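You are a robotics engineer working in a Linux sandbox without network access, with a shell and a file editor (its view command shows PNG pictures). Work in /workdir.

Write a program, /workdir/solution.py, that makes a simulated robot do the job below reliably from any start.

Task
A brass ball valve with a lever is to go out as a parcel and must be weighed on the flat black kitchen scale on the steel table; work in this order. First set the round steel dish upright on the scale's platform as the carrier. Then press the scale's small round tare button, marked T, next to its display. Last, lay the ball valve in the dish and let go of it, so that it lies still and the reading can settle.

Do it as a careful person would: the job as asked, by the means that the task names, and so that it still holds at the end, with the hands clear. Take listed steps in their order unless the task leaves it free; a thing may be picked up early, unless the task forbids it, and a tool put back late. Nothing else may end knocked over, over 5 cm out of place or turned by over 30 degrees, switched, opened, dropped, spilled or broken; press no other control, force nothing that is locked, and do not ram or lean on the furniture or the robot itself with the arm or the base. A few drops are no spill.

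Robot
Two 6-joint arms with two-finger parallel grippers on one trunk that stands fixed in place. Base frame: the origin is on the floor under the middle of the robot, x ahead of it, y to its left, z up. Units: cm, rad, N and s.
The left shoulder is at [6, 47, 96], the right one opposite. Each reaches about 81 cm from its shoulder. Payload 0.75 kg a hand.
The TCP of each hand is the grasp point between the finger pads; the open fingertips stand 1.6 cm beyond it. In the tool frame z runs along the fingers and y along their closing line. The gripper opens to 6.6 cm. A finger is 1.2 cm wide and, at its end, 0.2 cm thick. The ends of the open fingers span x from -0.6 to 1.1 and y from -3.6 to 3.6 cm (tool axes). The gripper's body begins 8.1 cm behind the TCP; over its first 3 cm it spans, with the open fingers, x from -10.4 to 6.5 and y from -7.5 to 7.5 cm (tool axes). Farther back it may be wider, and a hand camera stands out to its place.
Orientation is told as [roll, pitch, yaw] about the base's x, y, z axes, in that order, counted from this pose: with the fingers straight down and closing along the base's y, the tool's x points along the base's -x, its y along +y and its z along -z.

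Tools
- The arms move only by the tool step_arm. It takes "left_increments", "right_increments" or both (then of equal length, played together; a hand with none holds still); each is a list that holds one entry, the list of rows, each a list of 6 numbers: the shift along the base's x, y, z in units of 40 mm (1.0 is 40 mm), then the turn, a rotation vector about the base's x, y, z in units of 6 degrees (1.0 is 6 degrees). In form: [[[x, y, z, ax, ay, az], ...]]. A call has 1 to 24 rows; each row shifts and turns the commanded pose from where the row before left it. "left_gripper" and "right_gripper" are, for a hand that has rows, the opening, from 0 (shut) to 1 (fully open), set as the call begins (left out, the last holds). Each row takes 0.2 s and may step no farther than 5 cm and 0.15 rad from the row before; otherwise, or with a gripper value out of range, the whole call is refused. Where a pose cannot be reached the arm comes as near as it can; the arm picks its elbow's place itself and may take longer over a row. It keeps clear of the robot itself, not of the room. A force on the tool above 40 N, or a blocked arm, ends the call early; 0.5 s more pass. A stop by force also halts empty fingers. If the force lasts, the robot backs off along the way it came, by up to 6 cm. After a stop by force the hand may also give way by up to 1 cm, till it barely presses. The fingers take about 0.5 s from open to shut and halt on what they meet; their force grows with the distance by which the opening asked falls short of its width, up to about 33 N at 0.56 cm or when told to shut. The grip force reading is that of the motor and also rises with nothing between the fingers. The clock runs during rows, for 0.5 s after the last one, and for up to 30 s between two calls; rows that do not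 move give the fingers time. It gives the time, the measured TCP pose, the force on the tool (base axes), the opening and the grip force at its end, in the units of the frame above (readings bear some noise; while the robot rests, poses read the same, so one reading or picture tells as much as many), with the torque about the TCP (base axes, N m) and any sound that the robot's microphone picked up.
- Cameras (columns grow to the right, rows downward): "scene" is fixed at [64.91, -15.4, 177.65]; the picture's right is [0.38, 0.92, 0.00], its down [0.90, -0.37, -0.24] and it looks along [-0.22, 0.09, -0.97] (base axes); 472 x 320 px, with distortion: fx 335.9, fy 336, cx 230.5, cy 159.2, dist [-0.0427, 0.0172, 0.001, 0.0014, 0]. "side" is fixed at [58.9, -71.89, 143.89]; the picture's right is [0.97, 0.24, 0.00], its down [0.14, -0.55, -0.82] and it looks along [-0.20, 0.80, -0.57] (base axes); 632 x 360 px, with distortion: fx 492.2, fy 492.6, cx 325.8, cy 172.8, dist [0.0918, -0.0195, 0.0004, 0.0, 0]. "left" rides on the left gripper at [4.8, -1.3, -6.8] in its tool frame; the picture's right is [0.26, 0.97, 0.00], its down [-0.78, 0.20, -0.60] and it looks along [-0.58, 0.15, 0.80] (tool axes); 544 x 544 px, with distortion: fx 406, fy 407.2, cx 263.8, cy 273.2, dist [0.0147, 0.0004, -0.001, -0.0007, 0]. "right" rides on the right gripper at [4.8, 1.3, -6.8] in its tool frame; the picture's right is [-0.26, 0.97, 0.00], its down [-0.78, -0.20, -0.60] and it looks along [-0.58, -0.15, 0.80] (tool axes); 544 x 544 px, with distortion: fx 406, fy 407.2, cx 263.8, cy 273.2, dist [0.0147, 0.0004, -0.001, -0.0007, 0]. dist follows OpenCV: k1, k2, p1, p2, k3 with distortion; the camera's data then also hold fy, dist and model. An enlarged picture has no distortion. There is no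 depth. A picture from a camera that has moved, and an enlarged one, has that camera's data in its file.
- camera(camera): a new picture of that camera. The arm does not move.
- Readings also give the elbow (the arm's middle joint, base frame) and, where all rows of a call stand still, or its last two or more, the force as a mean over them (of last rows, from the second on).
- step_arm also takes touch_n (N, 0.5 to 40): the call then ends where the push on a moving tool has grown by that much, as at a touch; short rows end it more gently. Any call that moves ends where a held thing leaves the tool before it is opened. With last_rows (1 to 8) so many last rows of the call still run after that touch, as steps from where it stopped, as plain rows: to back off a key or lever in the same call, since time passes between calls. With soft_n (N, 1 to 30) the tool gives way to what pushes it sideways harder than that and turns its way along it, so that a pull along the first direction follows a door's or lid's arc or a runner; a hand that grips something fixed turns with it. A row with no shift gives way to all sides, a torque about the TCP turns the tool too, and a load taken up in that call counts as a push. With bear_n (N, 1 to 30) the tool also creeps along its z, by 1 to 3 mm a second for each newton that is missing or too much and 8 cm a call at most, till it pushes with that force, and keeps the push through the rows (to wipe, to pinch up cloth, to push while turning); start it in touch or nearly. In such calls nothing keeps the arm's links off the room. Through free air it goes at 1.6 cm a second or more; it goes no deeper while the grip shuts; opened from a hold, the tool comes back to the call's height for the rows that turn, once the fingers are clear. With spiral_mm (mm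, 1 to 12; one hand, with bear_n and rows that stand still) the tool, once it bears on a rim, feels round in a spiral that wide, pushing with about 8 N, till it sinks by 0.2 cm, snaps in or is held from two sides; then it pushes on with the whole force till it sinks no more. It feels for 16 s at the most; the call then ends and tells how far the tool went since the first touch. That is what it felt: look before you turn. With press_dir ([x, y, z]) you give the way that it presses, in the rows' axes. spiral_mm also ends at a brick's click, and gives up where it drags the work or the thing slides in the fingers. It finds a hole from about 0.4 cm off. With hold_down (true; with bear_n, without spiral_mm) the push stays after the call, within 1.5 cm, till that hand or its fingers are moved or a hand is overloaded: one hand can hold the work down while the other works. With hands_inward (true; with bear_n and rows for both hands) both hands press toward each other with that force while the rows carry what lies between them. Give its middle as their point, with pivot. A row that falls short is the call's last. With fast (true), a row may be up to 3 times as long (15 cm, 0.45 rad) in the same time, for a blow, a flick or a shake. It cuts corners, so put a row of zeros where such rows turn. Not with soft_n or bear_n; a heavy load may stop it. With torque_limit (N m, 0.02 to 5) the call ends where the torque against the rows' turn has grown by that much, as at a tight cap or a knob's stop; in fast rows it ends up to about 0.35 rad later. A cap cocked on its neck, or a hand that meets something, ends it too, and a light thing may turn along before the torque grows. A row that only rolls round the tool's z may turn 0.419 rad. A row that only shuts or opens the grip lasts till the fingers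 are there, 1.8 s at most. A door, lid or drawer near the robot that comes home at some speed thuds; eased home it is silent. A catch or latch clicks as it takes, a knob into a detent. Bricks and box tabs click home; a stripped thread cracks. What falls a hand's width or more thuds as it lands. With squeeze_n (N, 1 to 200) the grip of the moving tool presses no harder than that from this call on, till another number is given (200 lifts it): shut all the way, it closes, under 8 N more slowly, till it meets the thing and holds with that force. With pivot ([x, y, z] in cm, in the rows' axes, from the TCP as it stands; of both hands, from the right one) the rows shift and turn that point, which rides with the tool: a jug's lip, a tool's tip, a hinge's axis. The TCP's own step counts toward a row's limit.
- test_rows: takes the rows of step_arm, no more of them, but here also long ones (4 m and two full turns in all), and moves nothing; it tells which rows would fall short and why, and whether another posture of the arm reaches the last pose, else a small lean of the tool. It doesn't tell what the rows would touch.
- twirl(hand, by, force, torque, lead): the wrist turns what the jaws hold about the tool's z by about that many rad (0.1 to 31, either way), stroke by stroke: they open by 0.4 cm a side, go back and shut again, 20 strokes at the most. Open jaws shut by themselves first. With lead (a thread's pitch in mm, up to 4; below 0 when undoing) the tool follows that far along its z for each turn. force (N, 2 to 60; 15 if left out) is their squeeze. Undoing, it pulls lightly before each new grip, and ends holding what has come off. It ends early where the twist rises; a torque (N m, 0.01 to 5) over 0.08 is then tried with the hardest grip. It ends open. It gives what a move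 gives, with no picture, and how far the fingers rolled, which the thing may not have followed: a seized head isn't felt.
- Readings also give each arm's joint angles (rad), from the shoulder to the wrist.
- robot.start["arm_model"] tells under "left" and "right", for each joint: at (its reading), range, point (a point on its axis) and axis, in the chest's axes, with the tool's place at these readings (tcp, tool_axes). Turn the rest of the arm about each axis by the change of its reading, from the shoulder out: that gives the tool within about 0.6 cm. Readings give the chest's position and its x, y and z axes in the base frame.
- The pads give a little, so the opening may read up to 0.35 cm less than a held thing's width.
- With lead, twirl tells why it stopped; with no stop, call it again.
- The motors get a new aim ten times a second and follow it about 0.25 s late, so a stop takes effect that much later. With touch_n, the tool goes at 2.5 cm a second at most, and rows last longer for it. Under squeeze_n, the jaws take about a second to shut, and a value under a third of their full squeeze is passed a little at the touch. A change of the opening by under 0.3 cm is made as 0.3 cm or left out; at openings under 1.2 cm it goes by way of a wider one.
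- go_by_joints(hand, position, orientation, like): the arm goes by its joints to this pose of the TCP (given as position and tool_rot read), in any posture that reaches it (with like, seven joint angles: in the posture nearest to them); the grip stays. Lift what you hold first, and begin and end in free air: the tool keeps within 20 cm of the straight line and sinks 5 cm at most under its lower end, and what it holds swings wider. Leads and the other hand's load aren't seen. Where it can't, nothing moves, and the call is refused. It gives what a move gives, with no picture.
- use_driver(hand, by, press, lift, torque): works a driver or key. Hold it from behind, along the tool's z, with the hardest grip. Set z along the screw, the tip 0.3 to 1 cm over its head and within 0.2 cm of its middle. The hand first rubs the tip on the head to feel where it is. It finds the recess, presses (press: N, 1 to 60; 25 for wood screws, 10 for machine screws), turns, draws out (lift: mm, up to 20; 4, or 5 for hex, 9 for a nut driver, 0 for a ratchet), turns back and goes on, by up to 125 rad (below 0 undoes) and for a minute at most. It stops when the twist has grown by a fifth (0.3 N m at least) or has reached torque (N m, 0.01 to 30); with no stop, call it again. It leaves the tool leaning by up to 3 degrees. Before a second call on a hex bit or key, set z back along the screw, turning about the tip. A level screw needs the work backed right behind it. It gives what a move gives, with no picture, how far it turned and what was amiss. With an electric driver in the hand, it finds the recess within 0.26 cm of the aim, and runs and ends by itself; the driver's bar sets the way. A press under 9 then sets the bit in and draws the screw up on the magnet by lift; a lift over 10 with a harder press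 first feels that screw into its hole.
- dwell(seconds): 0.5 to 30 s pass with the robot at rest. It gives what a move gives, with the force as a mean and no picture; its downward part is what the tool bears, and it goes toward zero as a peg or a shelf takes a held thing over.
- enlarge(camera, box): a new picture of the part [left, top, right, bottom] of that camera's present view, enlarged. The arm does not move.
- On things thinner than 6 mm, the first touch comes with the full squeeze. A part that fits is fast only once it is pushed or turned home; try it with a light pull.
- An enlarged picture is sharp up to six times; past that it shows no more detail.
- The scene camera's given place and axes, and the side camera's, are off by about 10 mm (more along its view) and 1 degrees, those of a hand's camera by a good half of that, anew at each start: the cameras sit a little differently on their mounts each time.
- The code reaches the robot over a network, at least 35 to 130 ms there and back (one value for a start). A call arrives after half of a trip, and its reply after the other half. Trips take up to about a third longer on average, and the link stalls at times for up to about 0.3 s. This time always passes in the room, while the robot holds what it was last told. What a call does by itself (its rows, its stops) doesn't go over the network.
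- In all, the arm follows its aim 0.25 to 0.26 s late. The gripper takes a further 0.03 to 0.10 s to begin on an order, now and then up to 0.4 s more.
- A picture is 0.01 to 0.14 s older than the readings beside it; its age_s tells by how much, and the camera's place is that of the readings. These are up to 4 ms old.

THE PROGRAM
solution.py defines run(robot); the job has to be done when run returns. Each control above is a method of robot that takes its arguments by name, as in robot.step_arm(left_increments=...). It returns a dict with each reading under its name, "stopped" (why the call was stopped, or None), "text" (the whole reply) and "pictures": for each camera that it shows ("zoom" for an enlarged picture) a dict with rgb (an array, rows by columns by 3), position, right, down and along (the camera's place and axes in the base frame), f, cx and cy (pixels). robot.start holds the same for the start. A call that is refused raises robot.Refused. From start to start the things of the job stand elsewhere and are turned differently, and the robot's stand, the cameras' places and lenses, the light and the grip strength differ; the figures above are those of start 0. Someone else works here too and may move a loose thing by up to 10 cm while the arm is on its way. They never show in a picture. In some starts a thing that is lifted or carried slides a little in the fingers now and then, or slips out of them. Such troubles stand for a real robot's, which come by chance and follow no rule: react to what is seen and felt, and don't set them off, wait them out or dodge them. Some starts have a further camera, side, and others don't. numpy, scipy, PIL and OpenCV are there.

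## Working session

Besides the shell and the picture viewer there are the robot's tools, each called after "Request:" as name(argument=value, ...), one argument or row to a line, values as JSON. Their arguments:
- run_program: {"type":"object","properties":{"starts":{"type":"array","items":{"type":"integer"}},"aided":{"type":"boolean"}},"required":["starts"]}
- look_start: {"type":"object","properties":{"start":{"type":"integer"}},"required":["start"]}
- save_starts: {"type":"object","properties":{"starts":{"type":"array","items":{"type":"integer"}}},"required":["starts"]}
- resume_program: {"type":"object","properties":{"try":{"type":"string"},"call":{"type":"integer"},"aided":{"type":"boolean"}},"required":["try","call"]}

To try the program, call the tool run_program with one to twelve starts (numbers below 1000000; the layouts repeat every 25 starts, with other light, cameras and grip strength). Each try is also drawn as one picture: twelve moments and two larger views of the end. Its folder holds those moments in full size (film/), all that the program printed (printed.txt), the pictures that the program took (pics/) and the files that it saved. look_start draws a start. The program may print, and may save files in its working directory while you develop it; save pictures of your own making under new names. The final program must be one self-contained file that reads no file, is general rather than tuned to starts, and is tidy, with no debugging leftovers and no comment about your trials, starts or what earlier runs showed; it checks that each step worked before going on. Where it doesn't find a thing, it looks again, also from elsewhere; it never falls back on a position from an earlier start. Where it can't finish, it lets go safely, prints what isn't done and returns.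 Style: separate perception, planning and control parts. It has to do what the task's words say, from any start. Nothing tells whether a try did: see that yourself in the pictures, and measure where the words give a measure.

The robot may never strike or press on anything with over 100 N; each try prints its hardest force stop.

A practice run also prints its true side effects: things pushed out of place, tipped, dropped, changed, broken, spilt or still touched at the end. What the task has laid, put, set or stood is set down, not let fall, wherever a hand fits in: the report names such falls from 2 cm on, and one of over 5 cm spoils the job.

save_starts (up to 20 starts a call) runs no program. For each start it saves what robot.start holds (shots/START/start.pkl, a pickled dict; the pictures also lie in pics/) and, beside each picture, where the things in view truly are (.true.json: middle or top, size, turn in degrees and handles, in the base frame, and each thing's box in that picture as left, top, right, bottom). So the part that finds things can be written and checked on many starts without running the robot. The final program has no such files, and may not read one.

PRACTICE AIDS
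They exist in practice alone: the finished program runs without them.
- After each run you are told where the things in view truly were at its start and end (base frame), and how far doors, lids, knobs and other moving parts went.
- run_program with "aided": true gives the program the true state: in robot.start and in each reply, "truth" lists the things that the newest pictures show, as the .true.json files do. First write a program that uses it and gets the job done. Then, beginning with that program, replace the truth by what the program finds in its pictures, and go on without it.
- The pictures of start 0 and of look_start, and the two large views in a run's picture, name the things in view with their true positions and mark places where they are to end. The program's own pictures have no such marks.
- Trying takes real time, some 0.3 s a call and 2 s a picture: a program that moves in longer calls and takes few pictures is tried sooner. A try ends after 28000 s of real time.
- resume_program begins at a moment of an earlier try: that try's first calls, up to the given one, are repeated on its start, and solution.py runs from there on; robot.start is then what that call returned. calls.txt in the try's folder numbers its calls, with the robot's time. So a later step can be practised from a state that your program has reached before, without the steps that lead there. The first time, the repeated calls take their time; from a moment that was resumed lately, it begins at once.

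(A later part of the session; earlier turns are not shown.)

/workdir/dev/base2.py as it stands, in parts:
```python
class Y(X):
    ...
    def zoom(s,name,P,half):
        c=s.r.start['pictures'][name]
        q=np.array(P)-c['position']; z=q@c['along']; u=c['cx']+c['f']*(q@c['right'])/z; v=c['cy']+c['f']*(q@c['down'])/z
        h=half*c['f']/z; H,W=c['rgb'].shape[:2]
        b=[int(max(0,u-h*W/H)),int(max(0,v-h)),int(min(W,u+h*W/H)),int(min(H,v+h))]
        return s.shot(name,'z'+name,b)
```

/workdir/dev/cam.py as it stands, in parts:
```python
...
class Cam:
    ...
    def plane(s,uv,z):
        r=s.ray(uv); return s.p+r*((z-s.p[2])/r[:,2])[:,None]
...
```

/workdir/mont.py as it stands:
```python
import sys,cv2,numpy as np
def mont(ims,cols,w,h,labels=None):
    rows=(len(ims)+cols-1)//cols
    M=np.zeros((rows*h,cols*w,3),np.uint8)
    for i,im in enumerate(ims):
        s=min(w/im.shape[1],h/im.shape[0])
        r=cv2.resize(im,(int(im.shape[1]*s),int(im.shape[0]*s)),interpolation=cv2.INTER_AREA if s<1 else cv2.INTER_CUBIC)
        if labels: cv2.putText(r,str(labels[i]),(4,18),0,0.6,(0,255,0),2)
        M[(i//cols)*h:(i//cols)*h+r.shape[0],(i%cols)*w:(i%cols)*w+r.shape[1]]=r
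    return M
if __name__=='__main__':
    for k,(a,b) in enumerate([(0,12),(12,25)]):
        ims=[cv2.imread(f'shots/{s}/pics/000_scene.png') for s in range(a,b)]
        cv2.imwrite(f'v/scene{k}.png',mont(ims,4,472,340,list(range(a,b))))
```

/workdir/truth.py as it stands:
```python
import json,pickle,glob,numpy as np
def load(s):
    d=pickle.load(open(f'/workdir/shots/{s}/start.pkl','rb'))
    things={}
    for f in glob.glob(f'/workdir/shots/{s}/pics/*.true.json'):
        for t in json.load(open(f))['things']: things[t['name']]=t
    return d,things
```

View /workdir/v/a.png

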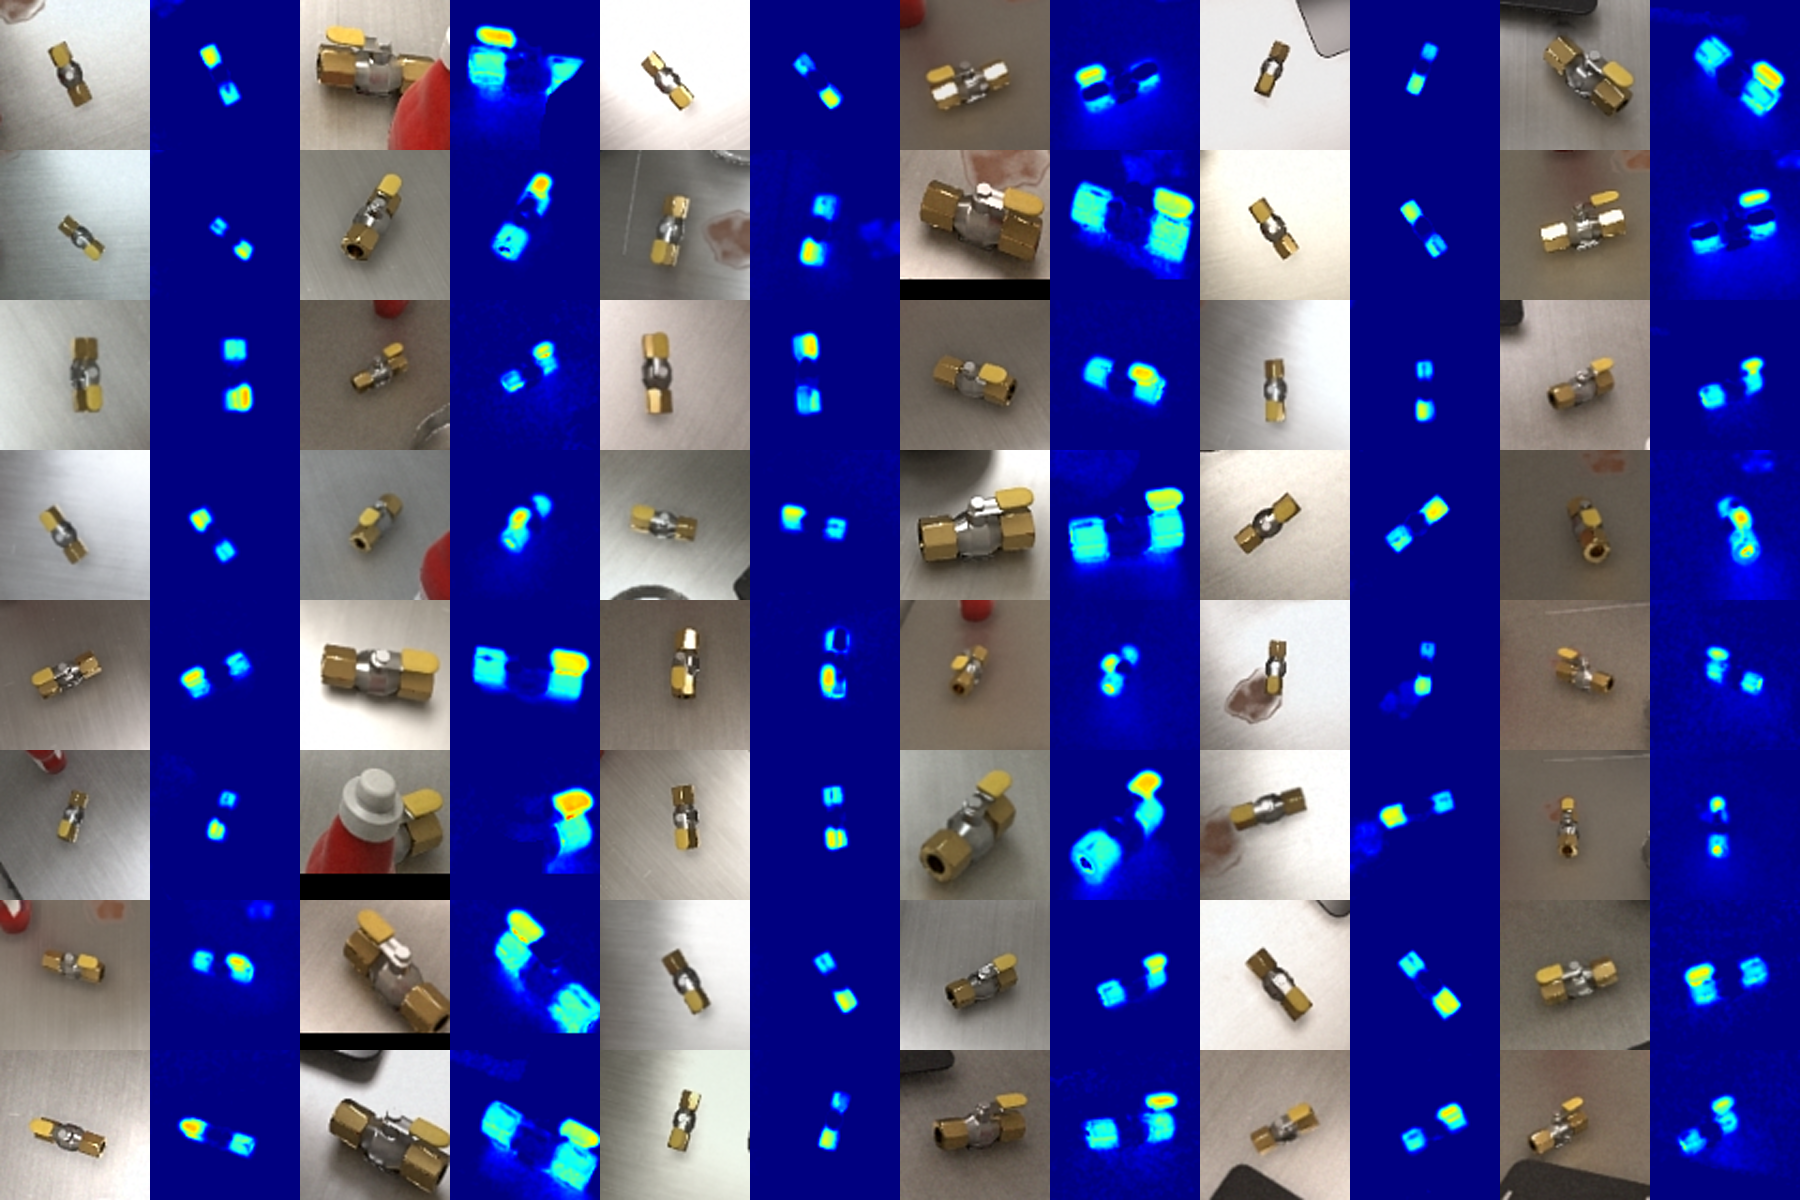

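View /workdir/v/b.png

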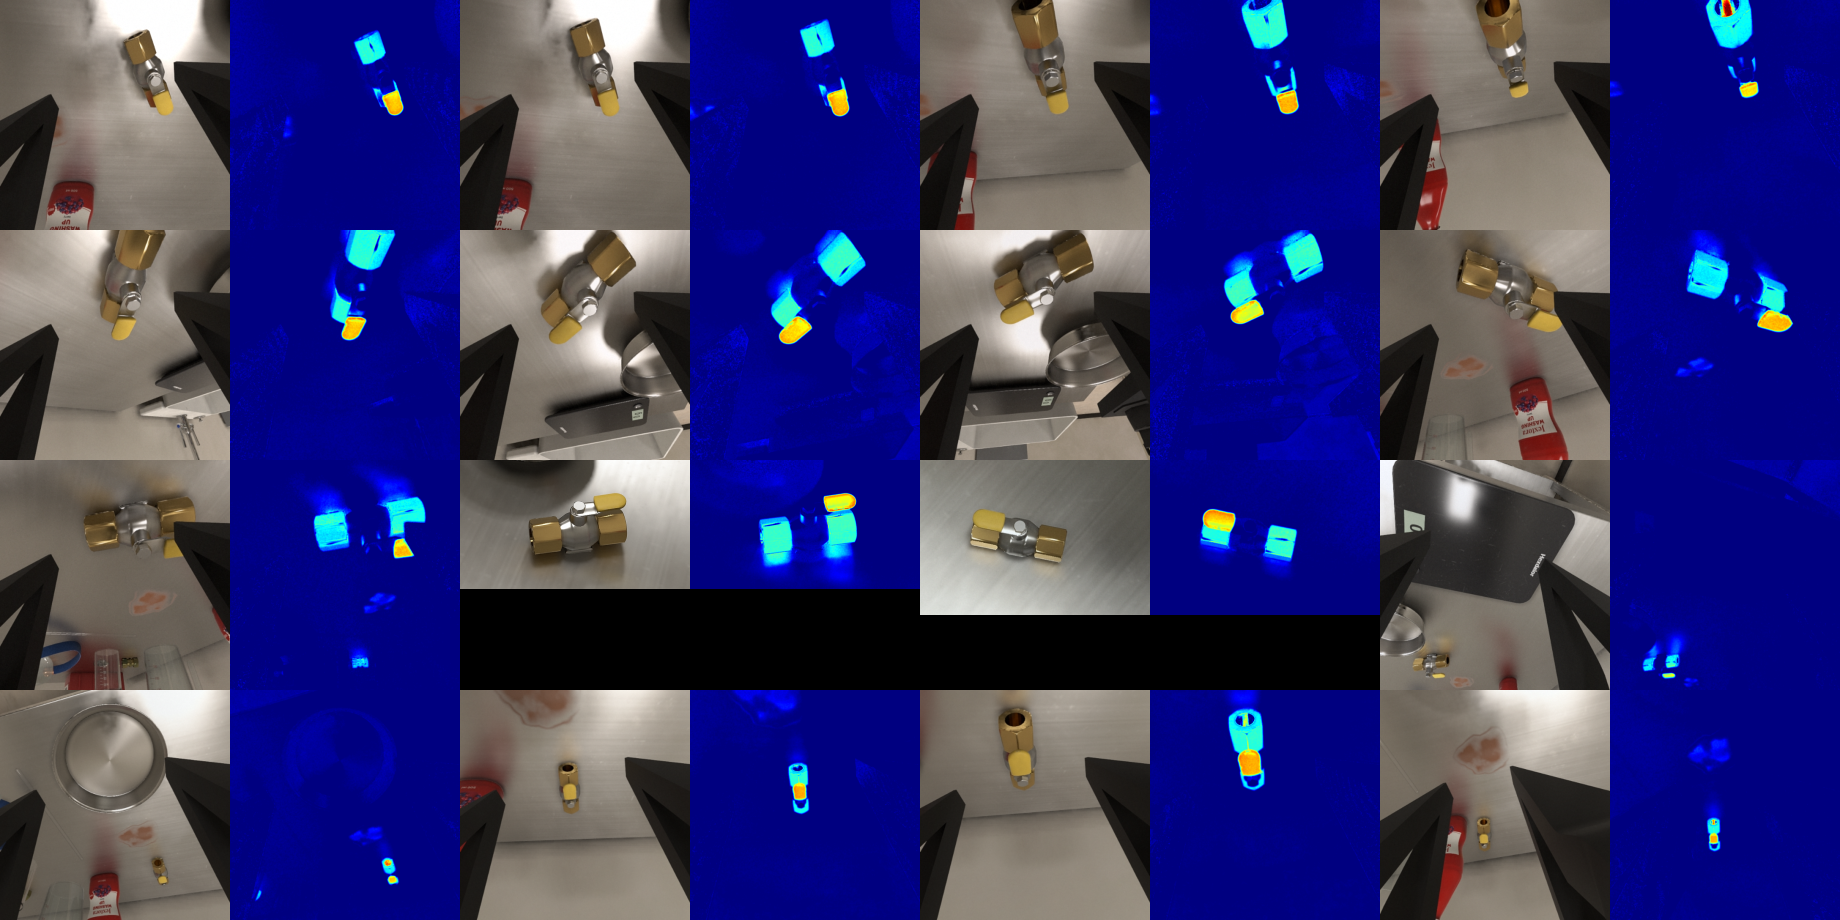

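```bash
cd /workdir && cat > src/a_common.py <<'E'
"""Weigh the ball valve: dish on the scale, tare, valve in the dish.

The parts are perception (models fitted to pictures), planning (grips, places and routes within
reach and clear of things), control (moves that allow for the soft joints) and the job itself.
Lengths are in cm, angles in rad, and poses are 4 x 4 matrices in the base frame.
"""
from dataclasses import dataclass, replace

import cv2
import numpy as np
from scipy.spatial.transform import Rotation

DEG = np.pi / 180
HANDS = ("left", "right")

# Sizes of the things. The scale's x runs from its display to its far end, and its pose lies on
# its top. The dish's pose lies under its floor. The valve's pose lies on its bore, x toward the
# lever's grip and z along the stem.
TABLE_HEIGHT = 85.0
SCALE_HALF = (11.0, 8.5)
SCALE_HEIGHT = 1.8
PAN = (1.8, 0.0, 0.0)
DISPLAY = (-8.6, 0.0, 0.0)
DISPLAY_HALF = (1.2, 3.0)
BUTTON = (-8.6, -5.5, 0.3)
BUTTON_RADIUS = 0.85
DISH_RIM, DISH_FLOOR, DISH_HEIGHT = 7.3, 6.2, 4.2
VALVE_HALF, VALVE_RADIUS, VALVE_BORE_HEIGHT = 4.25, 1.7, 1.75
BOTTLE_HALF, BOTTLE_HEIGHT = (3.9, 2.5), 22.5
FULL_OPENING = 6.6


class Setback(Exception):
    """A step did not work; the job looks again and tries anew."""


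# ======================================================================================= Geometry

def shift(x, y, z):
    """Translations; the arguments broadcast."""
    offset = np.stack(np.broadcast_arrays(x, y, z), -1)
    pose = np.tile(np.eye(4), offset.shape[:-1] + (1, 1))
    pose[..., :3, 3] = offset
    return pose


def turn(axis, angle):
    """Rotations about the axis "x", "y" or "z"."""
    i, j = {"x": (1, 2), "y": (2, 0), "z": (0, 1)}[axis]
    pose = np.tile(np.eye(4), np.shape(angle) + (1, 1))
    pose[..., i, i] = pose[..., j, j] = np.cos(angle)
    pose[..., j, i] = np.sin(angle)
    pose[..., i, j] = -np.sin(angle)
    return pose


def twisted(pose, rotvec, pivot=None):
    """The pose turned by a rotation vector about a pivot (its own origin if none is given)."""
    rotvec = np.asarray(rotvec, float)
    matrix = Rotation.from_rotvec(rotvec.reshape(-1, 3)).as_matrix()
    matrix = matrix.reshape(rotvec.shape[:-1] + (3, 3))
    axes = matrix @ pose[..., :3, :3]
    result = np.broadcast_to(pose, axes.shape[:-2] + (4, 4)).copy()
    result[..., :3, :3] = axes
    if pivot is not None:
        result[..., :3, 3] = pivot + matrix @ (origin(pose) - pivot)
    return result


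def inverse(pose):
    result = np.array(pose)
    result[..., :3, :3] = np.swapaxes(pose[..., :3, :3], -1, -2)
    result[..., :3, 3] = -np.einsum("...ji,...j->...i", pose[..., :3, :3], origin(pose))
    return result


def apply(pose, points):
    """Points given in a pose's frame, expressed in the frame that the pose is given in."""
    points = np.asarray(points, float)
    offset = origin(pose) if points.ndim == 1 else origin(pose)[..., None, :]
    return points @ np.swapaxes(pose[..., :3, :3], -1, -2) + offset


def origin(pose):
    return pose[..., :3, 3]


def heading(pose):
    return np.arctan2(pose[..., 1, 0], pose[..., 0, 0])


def rotation_between(first, second):
    """The rotation vectors that take the first axes to the second."""
    matrix = second[..., :3, :3] @ np.swapaxes(first[..., :3, :3], -1, -2)
    vectors = Rotation.from_matrix(matrix.reshape(-1, 3, 3)).as_rotvec()
    return vectors.reshape(matrix.shape[:-1])


def blend(first, second, share):
    """Poses on the straight way from the first to the second."""
    share = np.asarray(share, float)[..., None]
    result = twisted(first, share * rotation_between(first, second))
    result[..., :3, 3] += share * (origin(second) - origin(first))
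    return result


def distance(first, second):
    """The level distance between two poses."""
    return np.linalg.norm((origin(first) - origin(second))[..., :2], axis=-1)


def grid(*values):
    """Every combination of the values, one flat array for each."""
    return [axis.ravel() for axis in np.meshgrid(*values, indexing="ij")]


def leaning(direction, lean, roll=0.0):
    """Tool axes with the fingers down, leaning toward a direction and rolled about themselves."""
    return turn("z", direction) @ turn("y", -np.asarray(lean)) @ turn("z", roll) @ turn("y", np.pi)


def finger_corners(opening, depths):
    """Corners of both fingers' sections at these depths behind their tips (tool frame)."""
    side, depth, front, outer = grid((-1, 1), depths, (0, 1), (0, 1))
    x = np.where(front, 0.968 + 0.207 * depth, -0.023 - 0.346 * depth)
    y = opening / 2 + np.where(outer, 0.203 + 0.417 * depth, 0.093 * depth)
    return np.stack([x, side * y, 1.567 - depth], -1).reshape(2, len(depths), 2, 2, 3)
E
cat > src/b_perception.py <<'E'


# ===================================================================================== Perception
# A model is fitted with eight numbers: a turn of the camera about its pivot (3), and the thing's
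# shift (3), turn about the vertical and roll about its own x. Each has a spread that tells how
# far it may be off; a spread of nought holds it fixed.

def spreads(camera=0.0, level=0.0, height=0.0, yaw=0.0, roll=0.0):
    return np.array([camera, camera, camera, level, level, height, yaw, roll])


def displaced(pose, change):
    upright = turn("z", change[..., 6]) @ shift(*-origin(pose)) @ pose @ turn("x", change[..., 7])
    upright[..., :3, 3] = origin(pose) + change[..., 3:6]
    return upright


@dataclass
class Sighting:
    pose: np.ndarray
    camera_turn: np.ndarray
    score: float


class View:
    """A picture without distortion, and where its camera is."""

    def __init__(self, picture):
        self.focal = np.array([picture["f"], picture.get("fy", picture["f"])], float)
        self.centre = np.array([picture["cx"], picture["cy"]], float)
        lens = np.array([[self.focal[0], 0, self.centre[0]],
                         [0, self.focal[1], self.centre[1]], [0, 0, 1]])
        self.size = picture["rgb"].shape[1::-1]
        distortion = np.array(picture.get("dist", np.zeros(5)), float)
        maps = cv2.initUndistortRectifyMap(lens, distortion, None, lens, self.size, cv2.CV_32FC1)
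        self.rgb = cv2.remap(np.asarray(picture["rgb"], np.float32), *maps, cv2.INTER_LINEAR,
                             borderMode=cv2.BORDER_REPLICATE)
        self.clear = np.pad(np.ones((self.size[1] - 6, self.size[0] - 6), np.uint8), 3)
        u, _, v = np.linalg.svd(np.array([picture[k] for k in ("right", "down", "along")]).T)
        self.pose = shift(*picture["position"])
        self.pose[:3, :3] = u @ v
        self.pivot = origin(self.pose).copy()
        grey = cv2.GaussianBlur(self.rgb.mean(2), (0, 0), 0.8)
        self.slope = np.stack(np.gradient(grey)[::-1], -1)

    def relative(self, pose, change):
        """The thing's pose in the camera's frame, with both changed."""
        return inverse(twisted(self.pose, change[..., :3], self.pivot)) @ displaced(pose, change)

    def pinhole(self, points):
        return self.centre + self.focal * points[..., :2] / np.maximum(points[..., 2:], 0.3)

    def pixels(self, points):
        return self.pinhole(apply(inverse(self.pose), points))

    def on_level(self, pixels, height):
        """Where the rays through these pixels meet a level plane."""
        flat = (np.asarray(pixels) - self.centre) / self.focal
        rays = np.concatenate([flat, np.ones_like(flat[..., :1])], -1) @ self.pose[:3, :3].T
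        eye = origin(self.pose)
        return eye + rays * (height - eye[2]) / np.minimum(rays[..., 2:], -0.02)

    def pixels_per_cm(self, point):
        return self.focal[0] / max(apply(inverse(self.pose), point)[2], 3.0)

    def lookup(self, image, pixels):
        """The image's values at the nearest pixels."""
        column = np.clip(pixels[..., 0] + 0.5, 0, self.size[0] - 1).astype(int)
        row = np.clip(pixels[..., 1] + 0.5, 0, self.size[1] - 1).astype(int)
        return image[row, column]

    def shows(self, points):
        return self.lookup(self.clear, self.pixels(points)) > 0

    def cover(self, points):
        """Leave what lies behind the hull of these points out of all fits."""
        hull = cv2.convexHull(self.pixels(points).clip(-9e3, 9e3).astype(np.int32))
        cv2.fillConvexPoly(self.clear, hull, 0)
        cv2.polylines(self.clear, [hull], True, 0, 9)

    def tints(self):
        """Green over blue and red over green, as logarithms and without the colour cast."""
        log = np.log(cv2.GaussianBlur(self.rgb, (0, 0), 0.7) + 12)
        tints = np.stack([log[..., 1] - log[..., 2], log[..., 0] - log[..., 1]])
        neutral = (self.rgb.max(2) < 245) & (self.rgb.min(2) > 60) & (tints[0] < 0.4)
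        if neutral.sum() > 100:
            tints -= np.median(tints[:, neutral], 1)[:, None, None]
        return tints


def solve(residuals, change, spread, steps):
    """A Gauss-Newton step on a batched residual function, with the spreads as a prior."""
    free = np.flatnonzero(spread)
    probes = np.tile(change, (len(free) + 1, 1))
    probes[np.arange(1, len(probes)), free] += steps[free]
    values = residuals(probes)
    slopes = (values[1:] - values[0]) / steps[free, None]
    prior = spread[free] ** -2.0
    result = change.copy()
    result[free] -= np.linalg.solve(slopes @ slopes.T + np.diag(prior),
                                    slopes @ values[0] + prior * change[free])
    return result


class Outline:
    """Edges as points and tangents; a side of 1 is brighter on the right hand, 0 is unknown."""

    def __init__(self, *curves):
        self.points = np.concatenate([(c[1:] + c[:-1]) / 2 for c, _ in curves])
        tangents = np.concatenate([np.diff(c, axis=0) for c, _ in curves])
        self.tangents = tangents / np.linalg.norm(tangents, axis=1, keepdims=True)
        self.sides = np.concatenate([np.full(len(c) - 1, side) for c, side in curves])

    def project(self, view, relative, stride=1):
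        """Pixels and unit normals of the points."""
        pixels = view.pinhole(apply(relative, self.points[::stride]))
        along = view.pinhole(apply(relative, (self.points + 0.02 * self.tangents)[::stride]))
        along -= pixels
        along /= np.linalg.norm(along, axis=-1, keepdims=True) + 1e-9
        return pixels, along[..., ::-1] * (-1, 1)

    def edges(self, view, relative, span):
        """For each point the best edge within span pixels: where, its normal, seen, found."""
        pixels, normals = self.project(view, relative)
        offsets = np.arange(-span - 0.5, span + 0.6, 0.5)
        probes = (pixels[:, None] + offsets[:, None] * normals[:, None]).astype(np.float32)
        slope = cv2.remap(view.slope, probes[..., 0], probes[..., 1], cv2.INTER_LINEAR)
        across = (slope * normals[:, None]).sum(-1)
        strength = np.where(self.sides[:, None], across * self.sides[:, None], abs(across))
        strength *= abs(across) > 0.85 * np.linalg.norm(slope, axis=-1)
        before, middle, after = strength[:, :-2], strength[:, 1:-1], strength[:, 2:]
        peaks = middle * ((middle >= before) & (middle >= after) & (middle > 1.5))
        merit = np.sqrt(peaks) * np.exp(-0.5 * (offsets[1:-1] / span) ** 2)
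        best = np.arange(len(pixels)), merit.argmax(1)
        bend = np.minimum(before[best] - 2 * middle[best] + after[best], -1e-6)
        offset = offsets[1 + best[1]] + (0.25 * (before[best] - after[best]) / bend).clip(-.3, .3)
        seen = view.lookup(view.clear, pixels) > 0
        places = pixels + offset[:, None] * normals
        return places, normals, seen, seen & (merit[best] > 0)

    def refine(self, view, pose, change, spread, span):
        """Draw the outline onto the picture's edges; gives the change and how well it lies."""
        while True:
            places, normals, seen, found = self.edges(view, view.relative(pose, change), span)
            if found.sum() < 12:
                return change, 0.0

            def misses(changes):
                pixels = view.pinhole(apply(view.relative(pose, changes), self.points[found]))
                return ((pixels - places[found]) * normals[found]).sum(-1)

            if span <= 1.5:
                close = np.exp(-0.5 * misses(change) ** 2).sum()
                return change, close / max(seen.sum(), 0.45 * len(seen))
            for _ in range(2):
                noise = np.hypot(0.3 * span, misses(change)) * np.sqrt(found.sum() / 40)
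                change = solve(lambda c: misses(c) / noise, change, spread, np.full(8, 1e-4))
            span = max(1.5, 0.72 * span)

    def promising(self, view, pose, changes, tolerance, count):
        """Those of the changes that best line the outline up with the picture's blurred edges."""
        slope = view.slope / np.sqrt((view.slope ** 2).sum(-1, keepdims=True) + 16)
        slope = slope * view.clear[..., None]
        x, y = slope[..., 0], slope[..., 1]
        field = cv2.GaussianBlur(np.dstack([x * x - y * y, 2 * x * y, x * x + y * y]),
                                 (0, 0), tolerance)
        field = field[..., :2] / (field[..., 2:] + 0.25 / tolerance)
        field = np.where(view.clear[..., None], field, 0)
        stride = max(1, len(self.points) // 56)
        merits, places = [], []
        for part in np.array_split(changes, len(changes) // 4000 + 1):
            pixels, normals = self.project(view, view.relative(pose, part), stride)
            x, y, here = normals[..., 0], normals[..., 1], view.lookup(field, pixels)
            seen = np.maximum(view.lookup(view.clear, pixels).mean(-1), 0.7)
            merits.append((here[..., 0] * (x * x - y * y) + here[..., 1] * 2 * x * y).mean(-1) / seen)
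            places.append(pixels[:, ::12].astype(np.float32))
        merits, places = np.concatenate(merits), np.concatenate(places)
        chosen = []
        for index in np.argsort(-merits)[:600]:
            if all(abs(places[index] - places[other]).max() > tolerance for other in chosen):
                chosen.append(index)
                if len(chosen) == count:
                    break
        return changes[chosen]

    def fit(self, view, pose, spread, samples=12000, tolerance=0.8):
        """The best fit near a pose; tolerance (cm) is how closely the search has to hit it."""
        span = float(np.clip(tolerance * view.pixels_per_cm(origin(pose)), 2.5, 16))
        changes = spread * np.random.default_rng(0).uniform(-2, 2, (samples, 8))
        seeds = self.promising(view, pose, changes, 0.7 * span, 14)
        fits = [self.refine(view, pose, seed, spread, 1.5 * span) for seed in (np.zeros(8), *seeds)]
        change, score = max(fits, key=lambda fit: fit[1] - 0.004 * (
            (fit[0] / np.maximum(spread, 1e-6)) ** 2).sum())
        return Sighting(displaced(pose, change), change[:3], score)


def circle(centre, radius, count):
    angle = np.linspace(0, 2 * np.pi, count + 1)
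    return centre + radius * np.stack([np.cos(angle), np.sin(angle), 0 * angle], -1)


def line(first, second, count):
    return np.linspace(first, second, count + 1)


def rounded_box(centre, half, radius, step):
    """The sides and corners of a level box, counter-clockwise, as separate curves."""
    signs = np.array([(1, 1, 0), (-1, 1, 0), (-1, -1, 0), (1, -1, 0)])
    hubs = centre + signs * (half[0] - radius, half[1] - radius, 0)
    arcs = [circle(hub, radius, 20)[5 * i:5 * i + 6] for i, hub in enumerate(hubs)]
    ends = [(arcs[i - 1][-1], arcs[i][0]) for i in range(4)]
    sides = [line(a, b, int(np.linalg.norm(a - b) / step)) for a, b in ends]
    return sides + (arcs if radius else [])


def scale_outline(eye=None):
    """The scale's top; given the eye (scale frame), without edges that show their flank."""
    rim = rounded_box(np.zeros(3), SCALE_HALF, 2.0, 0.45)
    if eye is not None:
        rim = [c for c in rim if np.cross(c[-1] - c[0], eye - c[0])[2] > -np.linalg.norm(c[-1] - c[0])]
    window = rounded_box(np.array(DISPLAY), DISPLAY_HALF, 0.0, 0.25)
    return Outline(*[(curve, 1) for curve in rim], *[(curve, -1) for curve in window])


def dish_outline():
    return Outline((circle((0, 0, DISH_HEIGHT), DISH_RIM, 110), 0),
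                   (circle((0, 0, 0.2), DISH_FLOOR, 90), 0))


def finger_outline(opening):
    """The edges of both fingers that the hand's camera sees against the room (tool frame)."""
    curves = []
    for side, corners in zip((-1, 1), finger_corners(opening, (0.0, 0.3, 2.6, 4.0))):
        curves += [(line(corners[1, 1, 1], corners[2, 1, 1], 23), side),
                   (line(corners[0, 0, 0] + (0.15, 0, 0), corners[0, 1, 0] - (0.15, 0, 0), 12), side),
                   (line(corners[3, 0, 0], corners[1, 0, 0], 25), side)]
    return Outline(*curves)
E
cat > dev/lib.py <<'E'
import sys,pickle,time,glob,os
sys.path.insert(0,'/workdir')
from mont import mont
from truth import load
for _f in sorted(glob.glob('/workdir/src/*.py')): exec(compile(open(_f).read(),_f,'exec'))
np.set_printoptions(precision=2,suppress=True,linewidth=200)
def rpose(r,h):
    T=shift(*r[h+'_position']); T[:3,:3]=Rotation.from_euler('xyz',r[h+'_tool_rot']).as_matrix(); return T@turn('y',np.pi)
def draw(view,outline,s,im=None,col=(0,255,0),z=1):
    if im is None: im=cv2.resize((view.rgb[...,::-1]*(0.6+0.4*view.clear[...,None])).astype(np.uint8),None,fx=z,fy=z,interpolation=cv2.INTER_CUBIC)
    u,_=outline.project(view,view.relative(s.pose,np.r_[s.camera_turn,np.zeros(5)]))
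    for p in u: cv2.circle(im,tuple((((p+.5)*z-.5)*16).clip(-1e5,1e5).astype(int).tolist()),12,col,-1,cv2.LINE_AA,4)
    return im
def log(r): return pickle.load(open(glob.glob(f'/workdir/runs/{r}*/log.pkl')[0],'rb'))
E
cat > /tmp/a.py <<'E'
exec(open('/workdir/dev/lib.py').read())
ims=[];X=[]
for s in range(40):
    d,t=load(s)
    for h in HANDS:
        v=View(d['pictures'][h]); T=rpose(d,h); o=finger_outline(d[h+'_gripper_width']); t0=time.time()
        f=o.fit(v,T,np.array([.4*DEG]*3+[.6,.6,.6,0,0]),samples=6000,tolerance=.3)
        X.append(np.r_[f.score,origin(f.pose)-origin(T),f.camera_turn/DEG,time.time()-t0])
        if s<6: ims.append(draw(v,o,f))
X=np.array(X); print(np.sort(X[:,0])[:10],X.mean(0),X.std(0))
cv2.imwrite('v/a.png',mont(ims,4,400,400))
E
python /tmp/a.py
```

```text
[0. 0. 0. 0. 0. 0. 0. 0. 0. 0.] [ 0.05  0.06 -0.07 -0.08  0.03  0.05 -0.01  0.2 ] [0.07 0.47 0.35 0.54 0.23 0.2  0.23 0.06]
```

```bash
cd /workdir && sed -i 's/for side, corners in zip((-1, 1), finger_corners(opening, (0.0, 0.3/for side, corners in zip((1, -1), finger_corners(opening, (0.0, 0.3/' src/b_perception.py && python /tmp/a.py
cat > /tmp/b.py <<'E'
exec(open('/workdir/dev/lib.py').read())
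ims=[]
for s in range(40):
    d,t=load(s); v=View(d['pictures']['scene']); t0=time.time()
    o=scale_outline()
    f=o.fit(v,shift(56,0,86.8),np.array([0,0,0,12,22,.7,np.pi/2,0]),samples=200000,tolerance=1.3); t1=time.time()
    o2=dish_outline()
    g=o2.fit(v,shift(56,0,85),np.array([0,0,0,14,25,.7,0,0]),samples=30000,tolerance=1.); t2=time.time()
    print(s,'scale %.2f'%f.score,origin(f.pose)-t['kitchen scale']['centre']-[0,0,.9],'%.1f'%(heading(f.pose)/DEG),'dish %.2f'%g.score,origin(g.pose)-t['steel parts dish']['centre']+[0,0,2.1],'%.1f %.1f'%(t1-t0,t2-t1))
    ims.append(draw(v,o2,g,draw(v,o,f),(255,0,255)))
cv2.imwrite('v/b.png',mont(ims[:20],4,472,320,list(range(20))))
E
python /tmp/b.py
```

```text
[0.94 0.94 0.95 0.96 0.96 0.96 0.97 0.97 0.97 0.97] [ 0.98  0.   -0.05  0.03  0.03 -0.07  0.03  0.35] [0.01 0.48 0.33 0.51 0.3  0.31 0.35 0.06]
0 scale 0.96 [-0.3  -0.61 -0.2 ] -1.3 dish 0.75 [-0.92 -0.42  0.49] 3.7 0.6
1 scale 0.96 [ 0.27 -1.39 -1.5 ] -0.8 dish 0.83 [ 0.25 -1.17  0.18] 3.6 0.6
2 scale 0.94 [-1.03 -0.38  1.54] -0.8 dish 0.69 [-1.81 -0.21  1.19] 3.5 0.5
3 scale 0.90 [1.39 0.9  1.94] 0.0 dish 0.80 [1.55 0.88 1.94] 3.4 0.6
4 scale 0.95 [ 1.46 -0.5  -0.42] -1.3 dish 0.63 [ 0.37 -0.36  0.12] 3.9 0.7
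5 scale 0.71 [ 0.27 -0.54 -1.33] 179.6 dish 0.56 [ 0.38 -0.14 -0.22] 3.9 0.7
6 scale 0.95 [ 1.05 -0.22  0.45] -0.4 dish 0.89 [ 0.76 -0.26  2.11] 3.8 0.7
7 scale 0.93 [-1.67 -0.79 -2.17] 0.1 dish 0.83 [-1.33 -0.82 -0.02] 3.4 0.4
8 scale 0.96 [ 1.66  0.37 -0.67] 0.1 dish 0.68 [ 1.67  0.4  -0.66] 3.4 0.6
9 scale 0.82 [ 1.67 -1.88 -1.55] -0.2 dish 0.91 [ 1.6  -1.63  0.33] 3.2 0.6
10 scale 0.96 [ 1.7   0.57 -1.87] 0.3 dish 0.91 [ 1.6   0.61 -0.08] 3.4 0.6
11 scale 0.98 [-0.38 -0.85 -0.4 ] -1.0 dish 0.92 [-0.6  -0.43  1.35] 3.1 0.7
12 scale 0.96 [ 1.21 -0.89 -0.45] -0.1 dish 0.77 [ 1.08 -1.06  0.25] 3.7 0.6
13 scale 0.96 [-0.48 -1.68 -1.32] -0.9 dish 0.73 [-0.95 -1.65 -0.59] 3.7 0.6
14 scale 0.97 [-1.21  0.47 -0.25] -0.5 dish 0.85 [-1.27  0.63  0.49] 3.3 0.6
15 scale 0.96 [ 0.57 -2.07 -1.65] -1.2 dish 0.78 [-0.13 -1.78 -0.59] 2.6 0.4
16 scale 0.80 [-1.65 -0.63 -1.69] 0.3 dish 0.91 [-1.3  -0.42  0.1 ] 3.1 0.5
17 scale 0.94 [-2.15 -0.42 -1.09] -1.0 dish 0.77 [-2.23 -0.21  0.9 ] 3.2 0.5
18 scale 0.93 [ 0.82 -1.61 -0.66] -0.2 dish 0.64 [ 0.56 -1.31  0.76] 3.5 0.6
19 scale 0.95 [0.53 1.45 0.35] -0.3 dish 0.77 [0.47 1.44 0.89] 3.6 0.7
20 scale 0.95 [ 0.81 -0.15 -2.44] -0.4 dish 0.87 [ 0.95  0.05 -0.43] 3.5 0.7
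21 scale 0.88 [ 0.8   1.43 -0.24] -0.3 dish 0.68 [0.67 1.66 1.25] 3.7 0.7
22 scale 0.97 [-1.43  0.71  0.14] 0.7 dish 0.75 [-1.09  0.44  0.23] 2.8 0.6
23 scale 0.97 [-0.63 -0.43 -1.24] -0.2 dish 0.74 [-0.71 -0.72  0.07] 3.5 0.6
24 scale 0.97 [-0.23 -0.06  1.22] -1.5 dish 0.74 [-1.09 -0.3   1.18] 3.4 0.6
25 scale 0.97 [ 0.65 -1.16 -0.53] -0.8 dish 0.45 [  6.46 -26.35  -0.68] 3.4 0.7
26 scale 0.89 [0.03 1.75 0.32] 0.1 dish 0.87 [0.21 1.77 1.24] 3.7 0.6
27 scale 0.93 [-2.06 -1.09  0.32] -0.5 dish 0.61 [-2.08 -1.34  0.72] 4.2 0.8
28 scale 0.93 [-0.42  0.18 -0.61] -0.0 dish 0.85 [-0.18  0.31  0.57] 4.4 0.7
29 scale 0.95 [-0.35 -0.09 -1.06] -0.4 dish 0.69 [-0.5  -0.28 -0.7 ] 4.1 0.6
30 scale 0.97 [-0.76 -0.81  1.5 ] 0.4 dish 0.70 [-0.94 -1.58  0.14] 4.3 0.5
31 scale 0.94 [ 0.46 -1.54  0.24] 0.9 dish 0.67 [ 0.76 -1.75  0.91] 3.6 0.8
32 scale 0.95 [-0.16  2.26  0.41] -0.0 dish 0.84 [0.04 2.21 1.09] 3.6 0.6
33 scale 0.96 [ 0.3   1.02 -0.95] -0.6 dish 0.63 [0.09 1.52 0.01] 3.8 0.5
34 scale 0.85 [ 1.48  1.23 -1.  ] -0.5 dish 0.79 [ 1.27  1.35 -0.08] 3.8 0.6
35 scale 0.84 [ 0.43  1.94 -3.11] 0.8 dish 0.94 [ 0.6   1.92 -1.12] 2.8 0.4
36 scale 0.94 [-0.79 -0.31 -0.35] -0.2 dish 0.76 [-0.92 -0.43  0.44] 3.0 0.6
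37 scale 0.95 [-2.59 -0.9   2.8 ] 0.2 dish 0.56 [-3.31 -0.84  0.24] 2.6 0.4
38 scale 0.96 [-0.26 -1.78 -1.05] 0.1 dish 0.65 [-0.25 -1.72  0.22] 2.6 0.4
39 scale 0.96 [-0.94 -0.17 -0.61] 0.6 dish 0.80 [-0.47 -0.35  0.53] 2.6 0.4
```

```bash
cd /workdir && cat > /tmp/b.py <<'E'
exec(open('/workdir/dev/lib.py').read())
ims=[]
def truth(x,n): 
    for t in x.get('truth',[]): 
        if t['name']==n: return t
for r,idx in [('003',[35,38,41]),('004',[61]),('005',[26,51])]:
  L=log(r); d,T=load({'003':0,'004':10,'005':25}[r])
  for i in idx:
    x=L[i][1]; k,p=list(x['pictures'].items())[0]; v=View(p)
    if k in HANDS:
        P=rpose(x['state'],k); v.pivot=origin(P)
        for f in finger_corners(x['state'][k+'_gripper_width'],(0,4.5)): v.cover(apply(P,f.reshape(-1,3)))
    t=truth(x,'steel parts dish') or T['steel parts dish']
    o=dish_outline(); g=o.fit(v,shift(*t['centre'][:2],85),spreads(3*DEG,1.2,.7))
    print(r,i,'%.2f'%g.score,origin(g.pose)-t['centre']+[0,0,2.1],g.camera_turn/DEG)
    ims.append(draw(v,o,g,z=1.5))
cv2.imwrite('v/b.png',mont(ims,3,650,650))
E
python /tmp/b.py
```

```text
003 35 0.52 [-0.97 -0.9   0.26] [0.4  0.74 0.52]
003 38 0.60 [-0.46 -0.88  0.98] [ 0.77 -2.09  0.34]
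003 41 0.64 [-0.04 -1.47  1.56] [-2.58 -1.8  -0.34]
004 61 0.76 [-0.59  1.4  -0.03] [ 0.51  1.22 -0.41]
005 26 0.58 [-0.07 -0.89 -0.15] [-6.74 -0.56  0.64]
005 51 0.53 [-0.09 -1.18 -0.3 ] [-1.19 -0.04  0.59]
```

View /workdir/v/b.png

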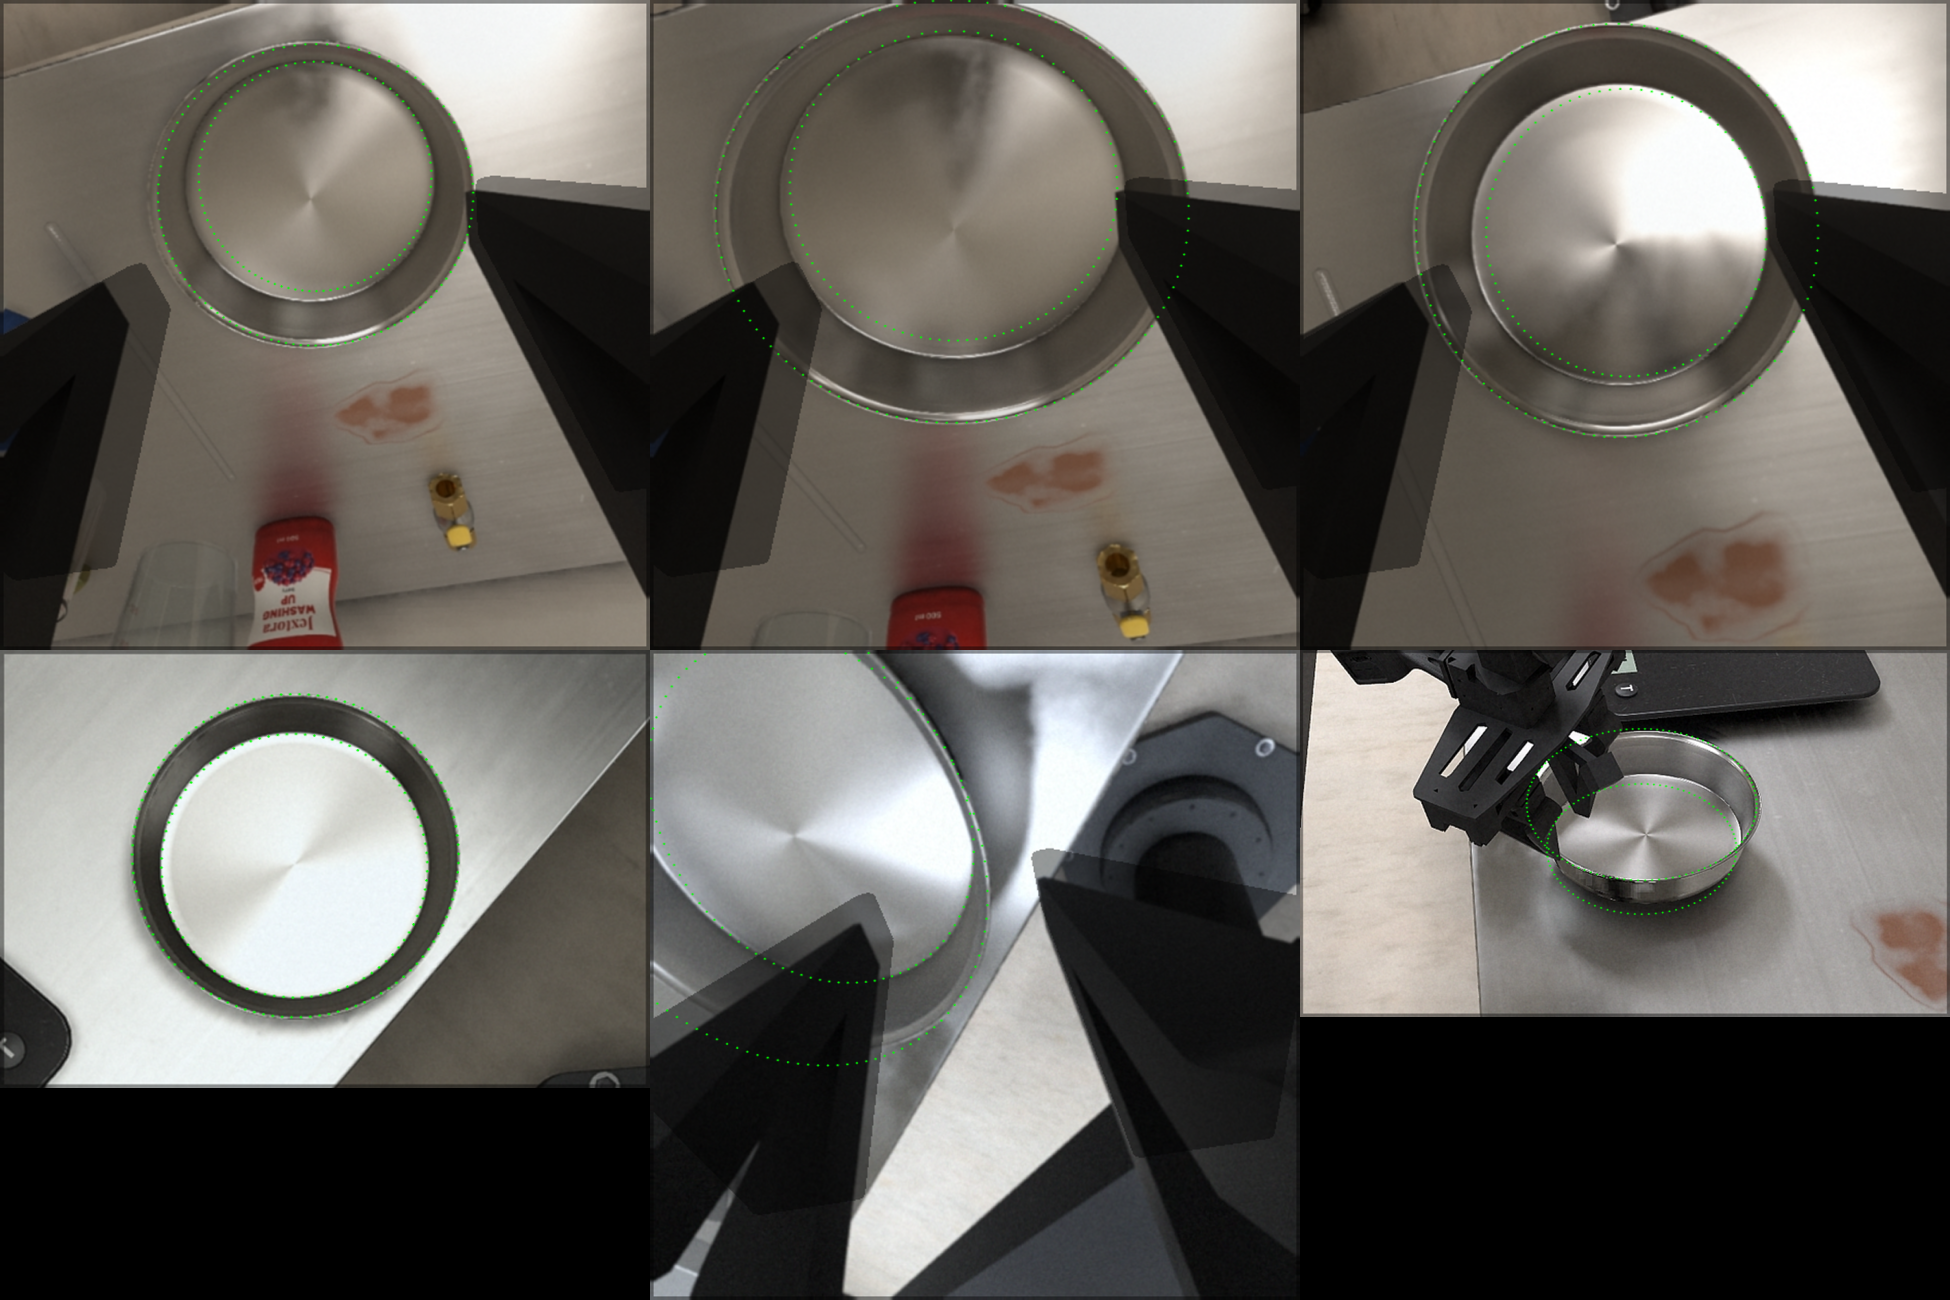

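```bash
cd /workdir && cat >> dev/lib.py <<'E'
def truth(x,n): 
    for t in x.get('truth',[]): 
        if t['name']==n: return t
_cal={}
def logview(r,i,st,L=None):
    L=L or log(r); d,T=load(st); x=L[i][1]; k,p=list(x['pictures'].items())[0]; v=View(p)
    if k in HANDS:
        if (st,k) not in _cal:
            w=View(d['pictures'][k]); P=rpose(d,k)
            f=finger_outline(d[k+'_gripper_width']).fit(w,P,spreads(.4*DEG,.6,.6),samples=6000,tolerance=.3)
            _cal[st,k]=inverse(f.pose)@twisted(w.pose,f.camera_turn)
        P=rpose(x['state'],k); v.pivot=origin(P); v.pose=P@_cal[st,k]
        for f in finger_corners(x['state'][k+'_gripper_width'],(0,5.5)): v.cover(apply(P,f.reshape(-1,3)))
    for t in x.get('truth',[]): T[t['name']]=t
    return v,T
E
cat > /tmp/b.py <<'E'
exec(open('/workdir/dev/lib.py').read())
V=[logview(r,i,st) for r,st,idx in [('003',0,[35,38,41]),('004',10,[61]),('005',25,[26,51])] for i in idx]
def run(rr,zr,rf,zf,pic=False):
    o=Outline((circle((0,0,zr),rr,110),0),(circle((0,0,zf),rf,90),0)); S=[];ims=[]
    for v,T in V:
        t=T['steel parts dish']; g=o.fit(v,shift(*t['centre'][:2],85),spreads(3*DEG,1.2,.7),samples=4000); S.append(g.score)
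        if pic: ims.append(draw(v,o,g,z=1.5)); print('%.2f'%g.score,origin(g.pose)-t['centre']+[0,0,2.1],g.camera_turn/DEG)
    if pic: cv2.imwrite('v/b.png',mont(ims,3,650,650))
    return np.array(S)
R=[]
for rf in (6.2,6.3,6.4,6.5):
    for zf in (.2,.5,.8,1.1):
        S=run(7.4,4.1,rf,zf); print(rf,zf,S,S.mean()); R.append((S.mean(),rf,zf))
run(7.4,4.1,*max(R)[1:],True)
E
python /tmp/b.py
```

```text
6.2 0.2 [0.54 0.61 0.59 0.7  0.55 0.52] 0.5866947962854702
6.2 0.5 [0.6  0.66 0.6  0.72 0.61 0.52] 0.6186596375181705
6.2 0.8 [0.65 0.63 0.71 0.71 0.61 0.56] 0.6458778645596092
6.2 1.1 [0.75 0.65 0.81 0.75 0.68 0.59] 0.7050214106557494
6.3 0.2 [0.57 0.62 0.65 0.82 0.62 0.53] 0.6364809622741027
6.3 0.5 [0.65 0.64 0.64 0.89 0.66 0.53] 0.6689121145478873
6.3 0.8 [0.76 0.66 0.83 0.94 0.67 0.57] 0.7386294054353636
6.3 1.1 [0.82 0.83 0.89 0.95 0.73 0.63] 0.8084019379869921
6.4 0.2 [0.62 0.6  0.66 0.79 0.61 0.54] 0.6356332417244093
6.4 0.5 [0.69 0.63 0.83 0.75 0.66 0.53] 0.6827171021838067
6.4 0.8 [0.77 0.69 0.89 0.76 0.66 0.55] 0.7188649604421395
6.4 1.1 [0.71 0.77 0.81 0.78 0.69 0.61] 0.7293499178443007
6.5 0.2 [0.7  0.57 0.84 0.8  0.63 0.53] 0.6784833623609652
6.5 0.5 [0.72 0.64 0.9  0.78 0.61 0.52] 0.6948017474972753
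6.5 0.8 [0.76 0.77 0.81 0.75 0.66 0.53] 0.7133338763686922
6.5 1.1 [0.78 0.73 0.72 0.74 0.67 0.55] 0.7003417635935271
0.82 [-0.22 -0.3   0.15] [ 1.33 -0.82  0.17]
0.83 [-0.12 -0.35  0.18] [ 1.22 -1.07  0.15]
0.89 [-0.07  0.1   0.42] [ 2.54 -1.16  0.  ]
0.95 [ 0.6  -0.32 -1.34] [-0.44  0.55 -0.45]
0.73 [ 0.14 -0.67 -0.25] [-0.76 -1.13  0.57]
0.63 [ 0.03 -0.04 -0.39] [-0.62  0.58  0.22]
```

```bash
cd /workdir && sed -i 's/for rf in (6.2,6.3,6.4,6.5)/for rf in (6.25,6.3,6.35)/; s/for zf in (.2,.5,.8,1.1)/for zf in (1.0,1.15,1.3,1.45,1.6)/' /tmp/b.py && python /tmp/b.py
```

```text
6.25 1.0 [0.78 0.69 0.82 0.89 0.72 0.62] 0.7533466075420739
6.25 1.15 [0.74 0.77 0.84 0.92 0.76 0.62] 0.7732861466155416
6.25 1.3 [0.85 0.82 0.92 0.94 0.75 0.58] 0.8114412993722987
6.25 1.45 [0.76 0.78 0.86 0.95 0.73 0.55] 0.7727706838475982
6.25 1.6 [0.8  0.73 0.76 0.96 0.74 0.58] 0.7627174347257143
6.3 1.0 [0.78 0.76 0.83 0.95 0.71 0.62] 0.7720215488909757
6.3 1.15 [0.83 0.85 0.91 0.95 0.75 0.63] 0.8204015985858722
6.3 1.3 [0.82 0.87 0.85 0.94 0.8  0.58] 0.8108170012238007
6.3 1.45 [0.82 0.84 0.77 0.92 0.75 0.6 ] 0.7839745043946866
6.3 1.6 [0.84 0.76 0.72 0.89 0.69 0.56] 0.7456344834221929
6.35 1.0 [0.79 0.81 0.91 0.85 0.73 0.6 ] 0.7817975725120879
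6.35 1.15 [0.78 0.82 0.84 0.82 0.76 0.62] 0.7738086443205506
6.35 1.3 [0.81 0.82 0.79 0.79 0.7  0.58] 0.7473220971534985
6.35 1.45 [0.86 0.75 0.77 0.75 0.77 0.59] 0.7469601513332592
6.35 1.6 [0.69 0.71 0.71 0.71 0.72 0.57] 0.6842518177560222
0.83 [-0.2  -0.31  0.14] [ 1.27 -0.92  0.18]
0.85 [-0.13 -0.37  0.15] [ 1.04 -1.03  0.18]
0.91 [-0.21  0.02  0.4 ] [ 2.25 -0.62  0.01]
0.95 [ 0.71 -0.46 -1.32] [-0.52  0.48 -0.53]
0.75 [ 0.15 -0.61 -0.4 ] [-0.93 -1.24  0.5 ]
0.63 [ 0.04  0.02 -0.23] [-0.51  0.53  0.24]
```

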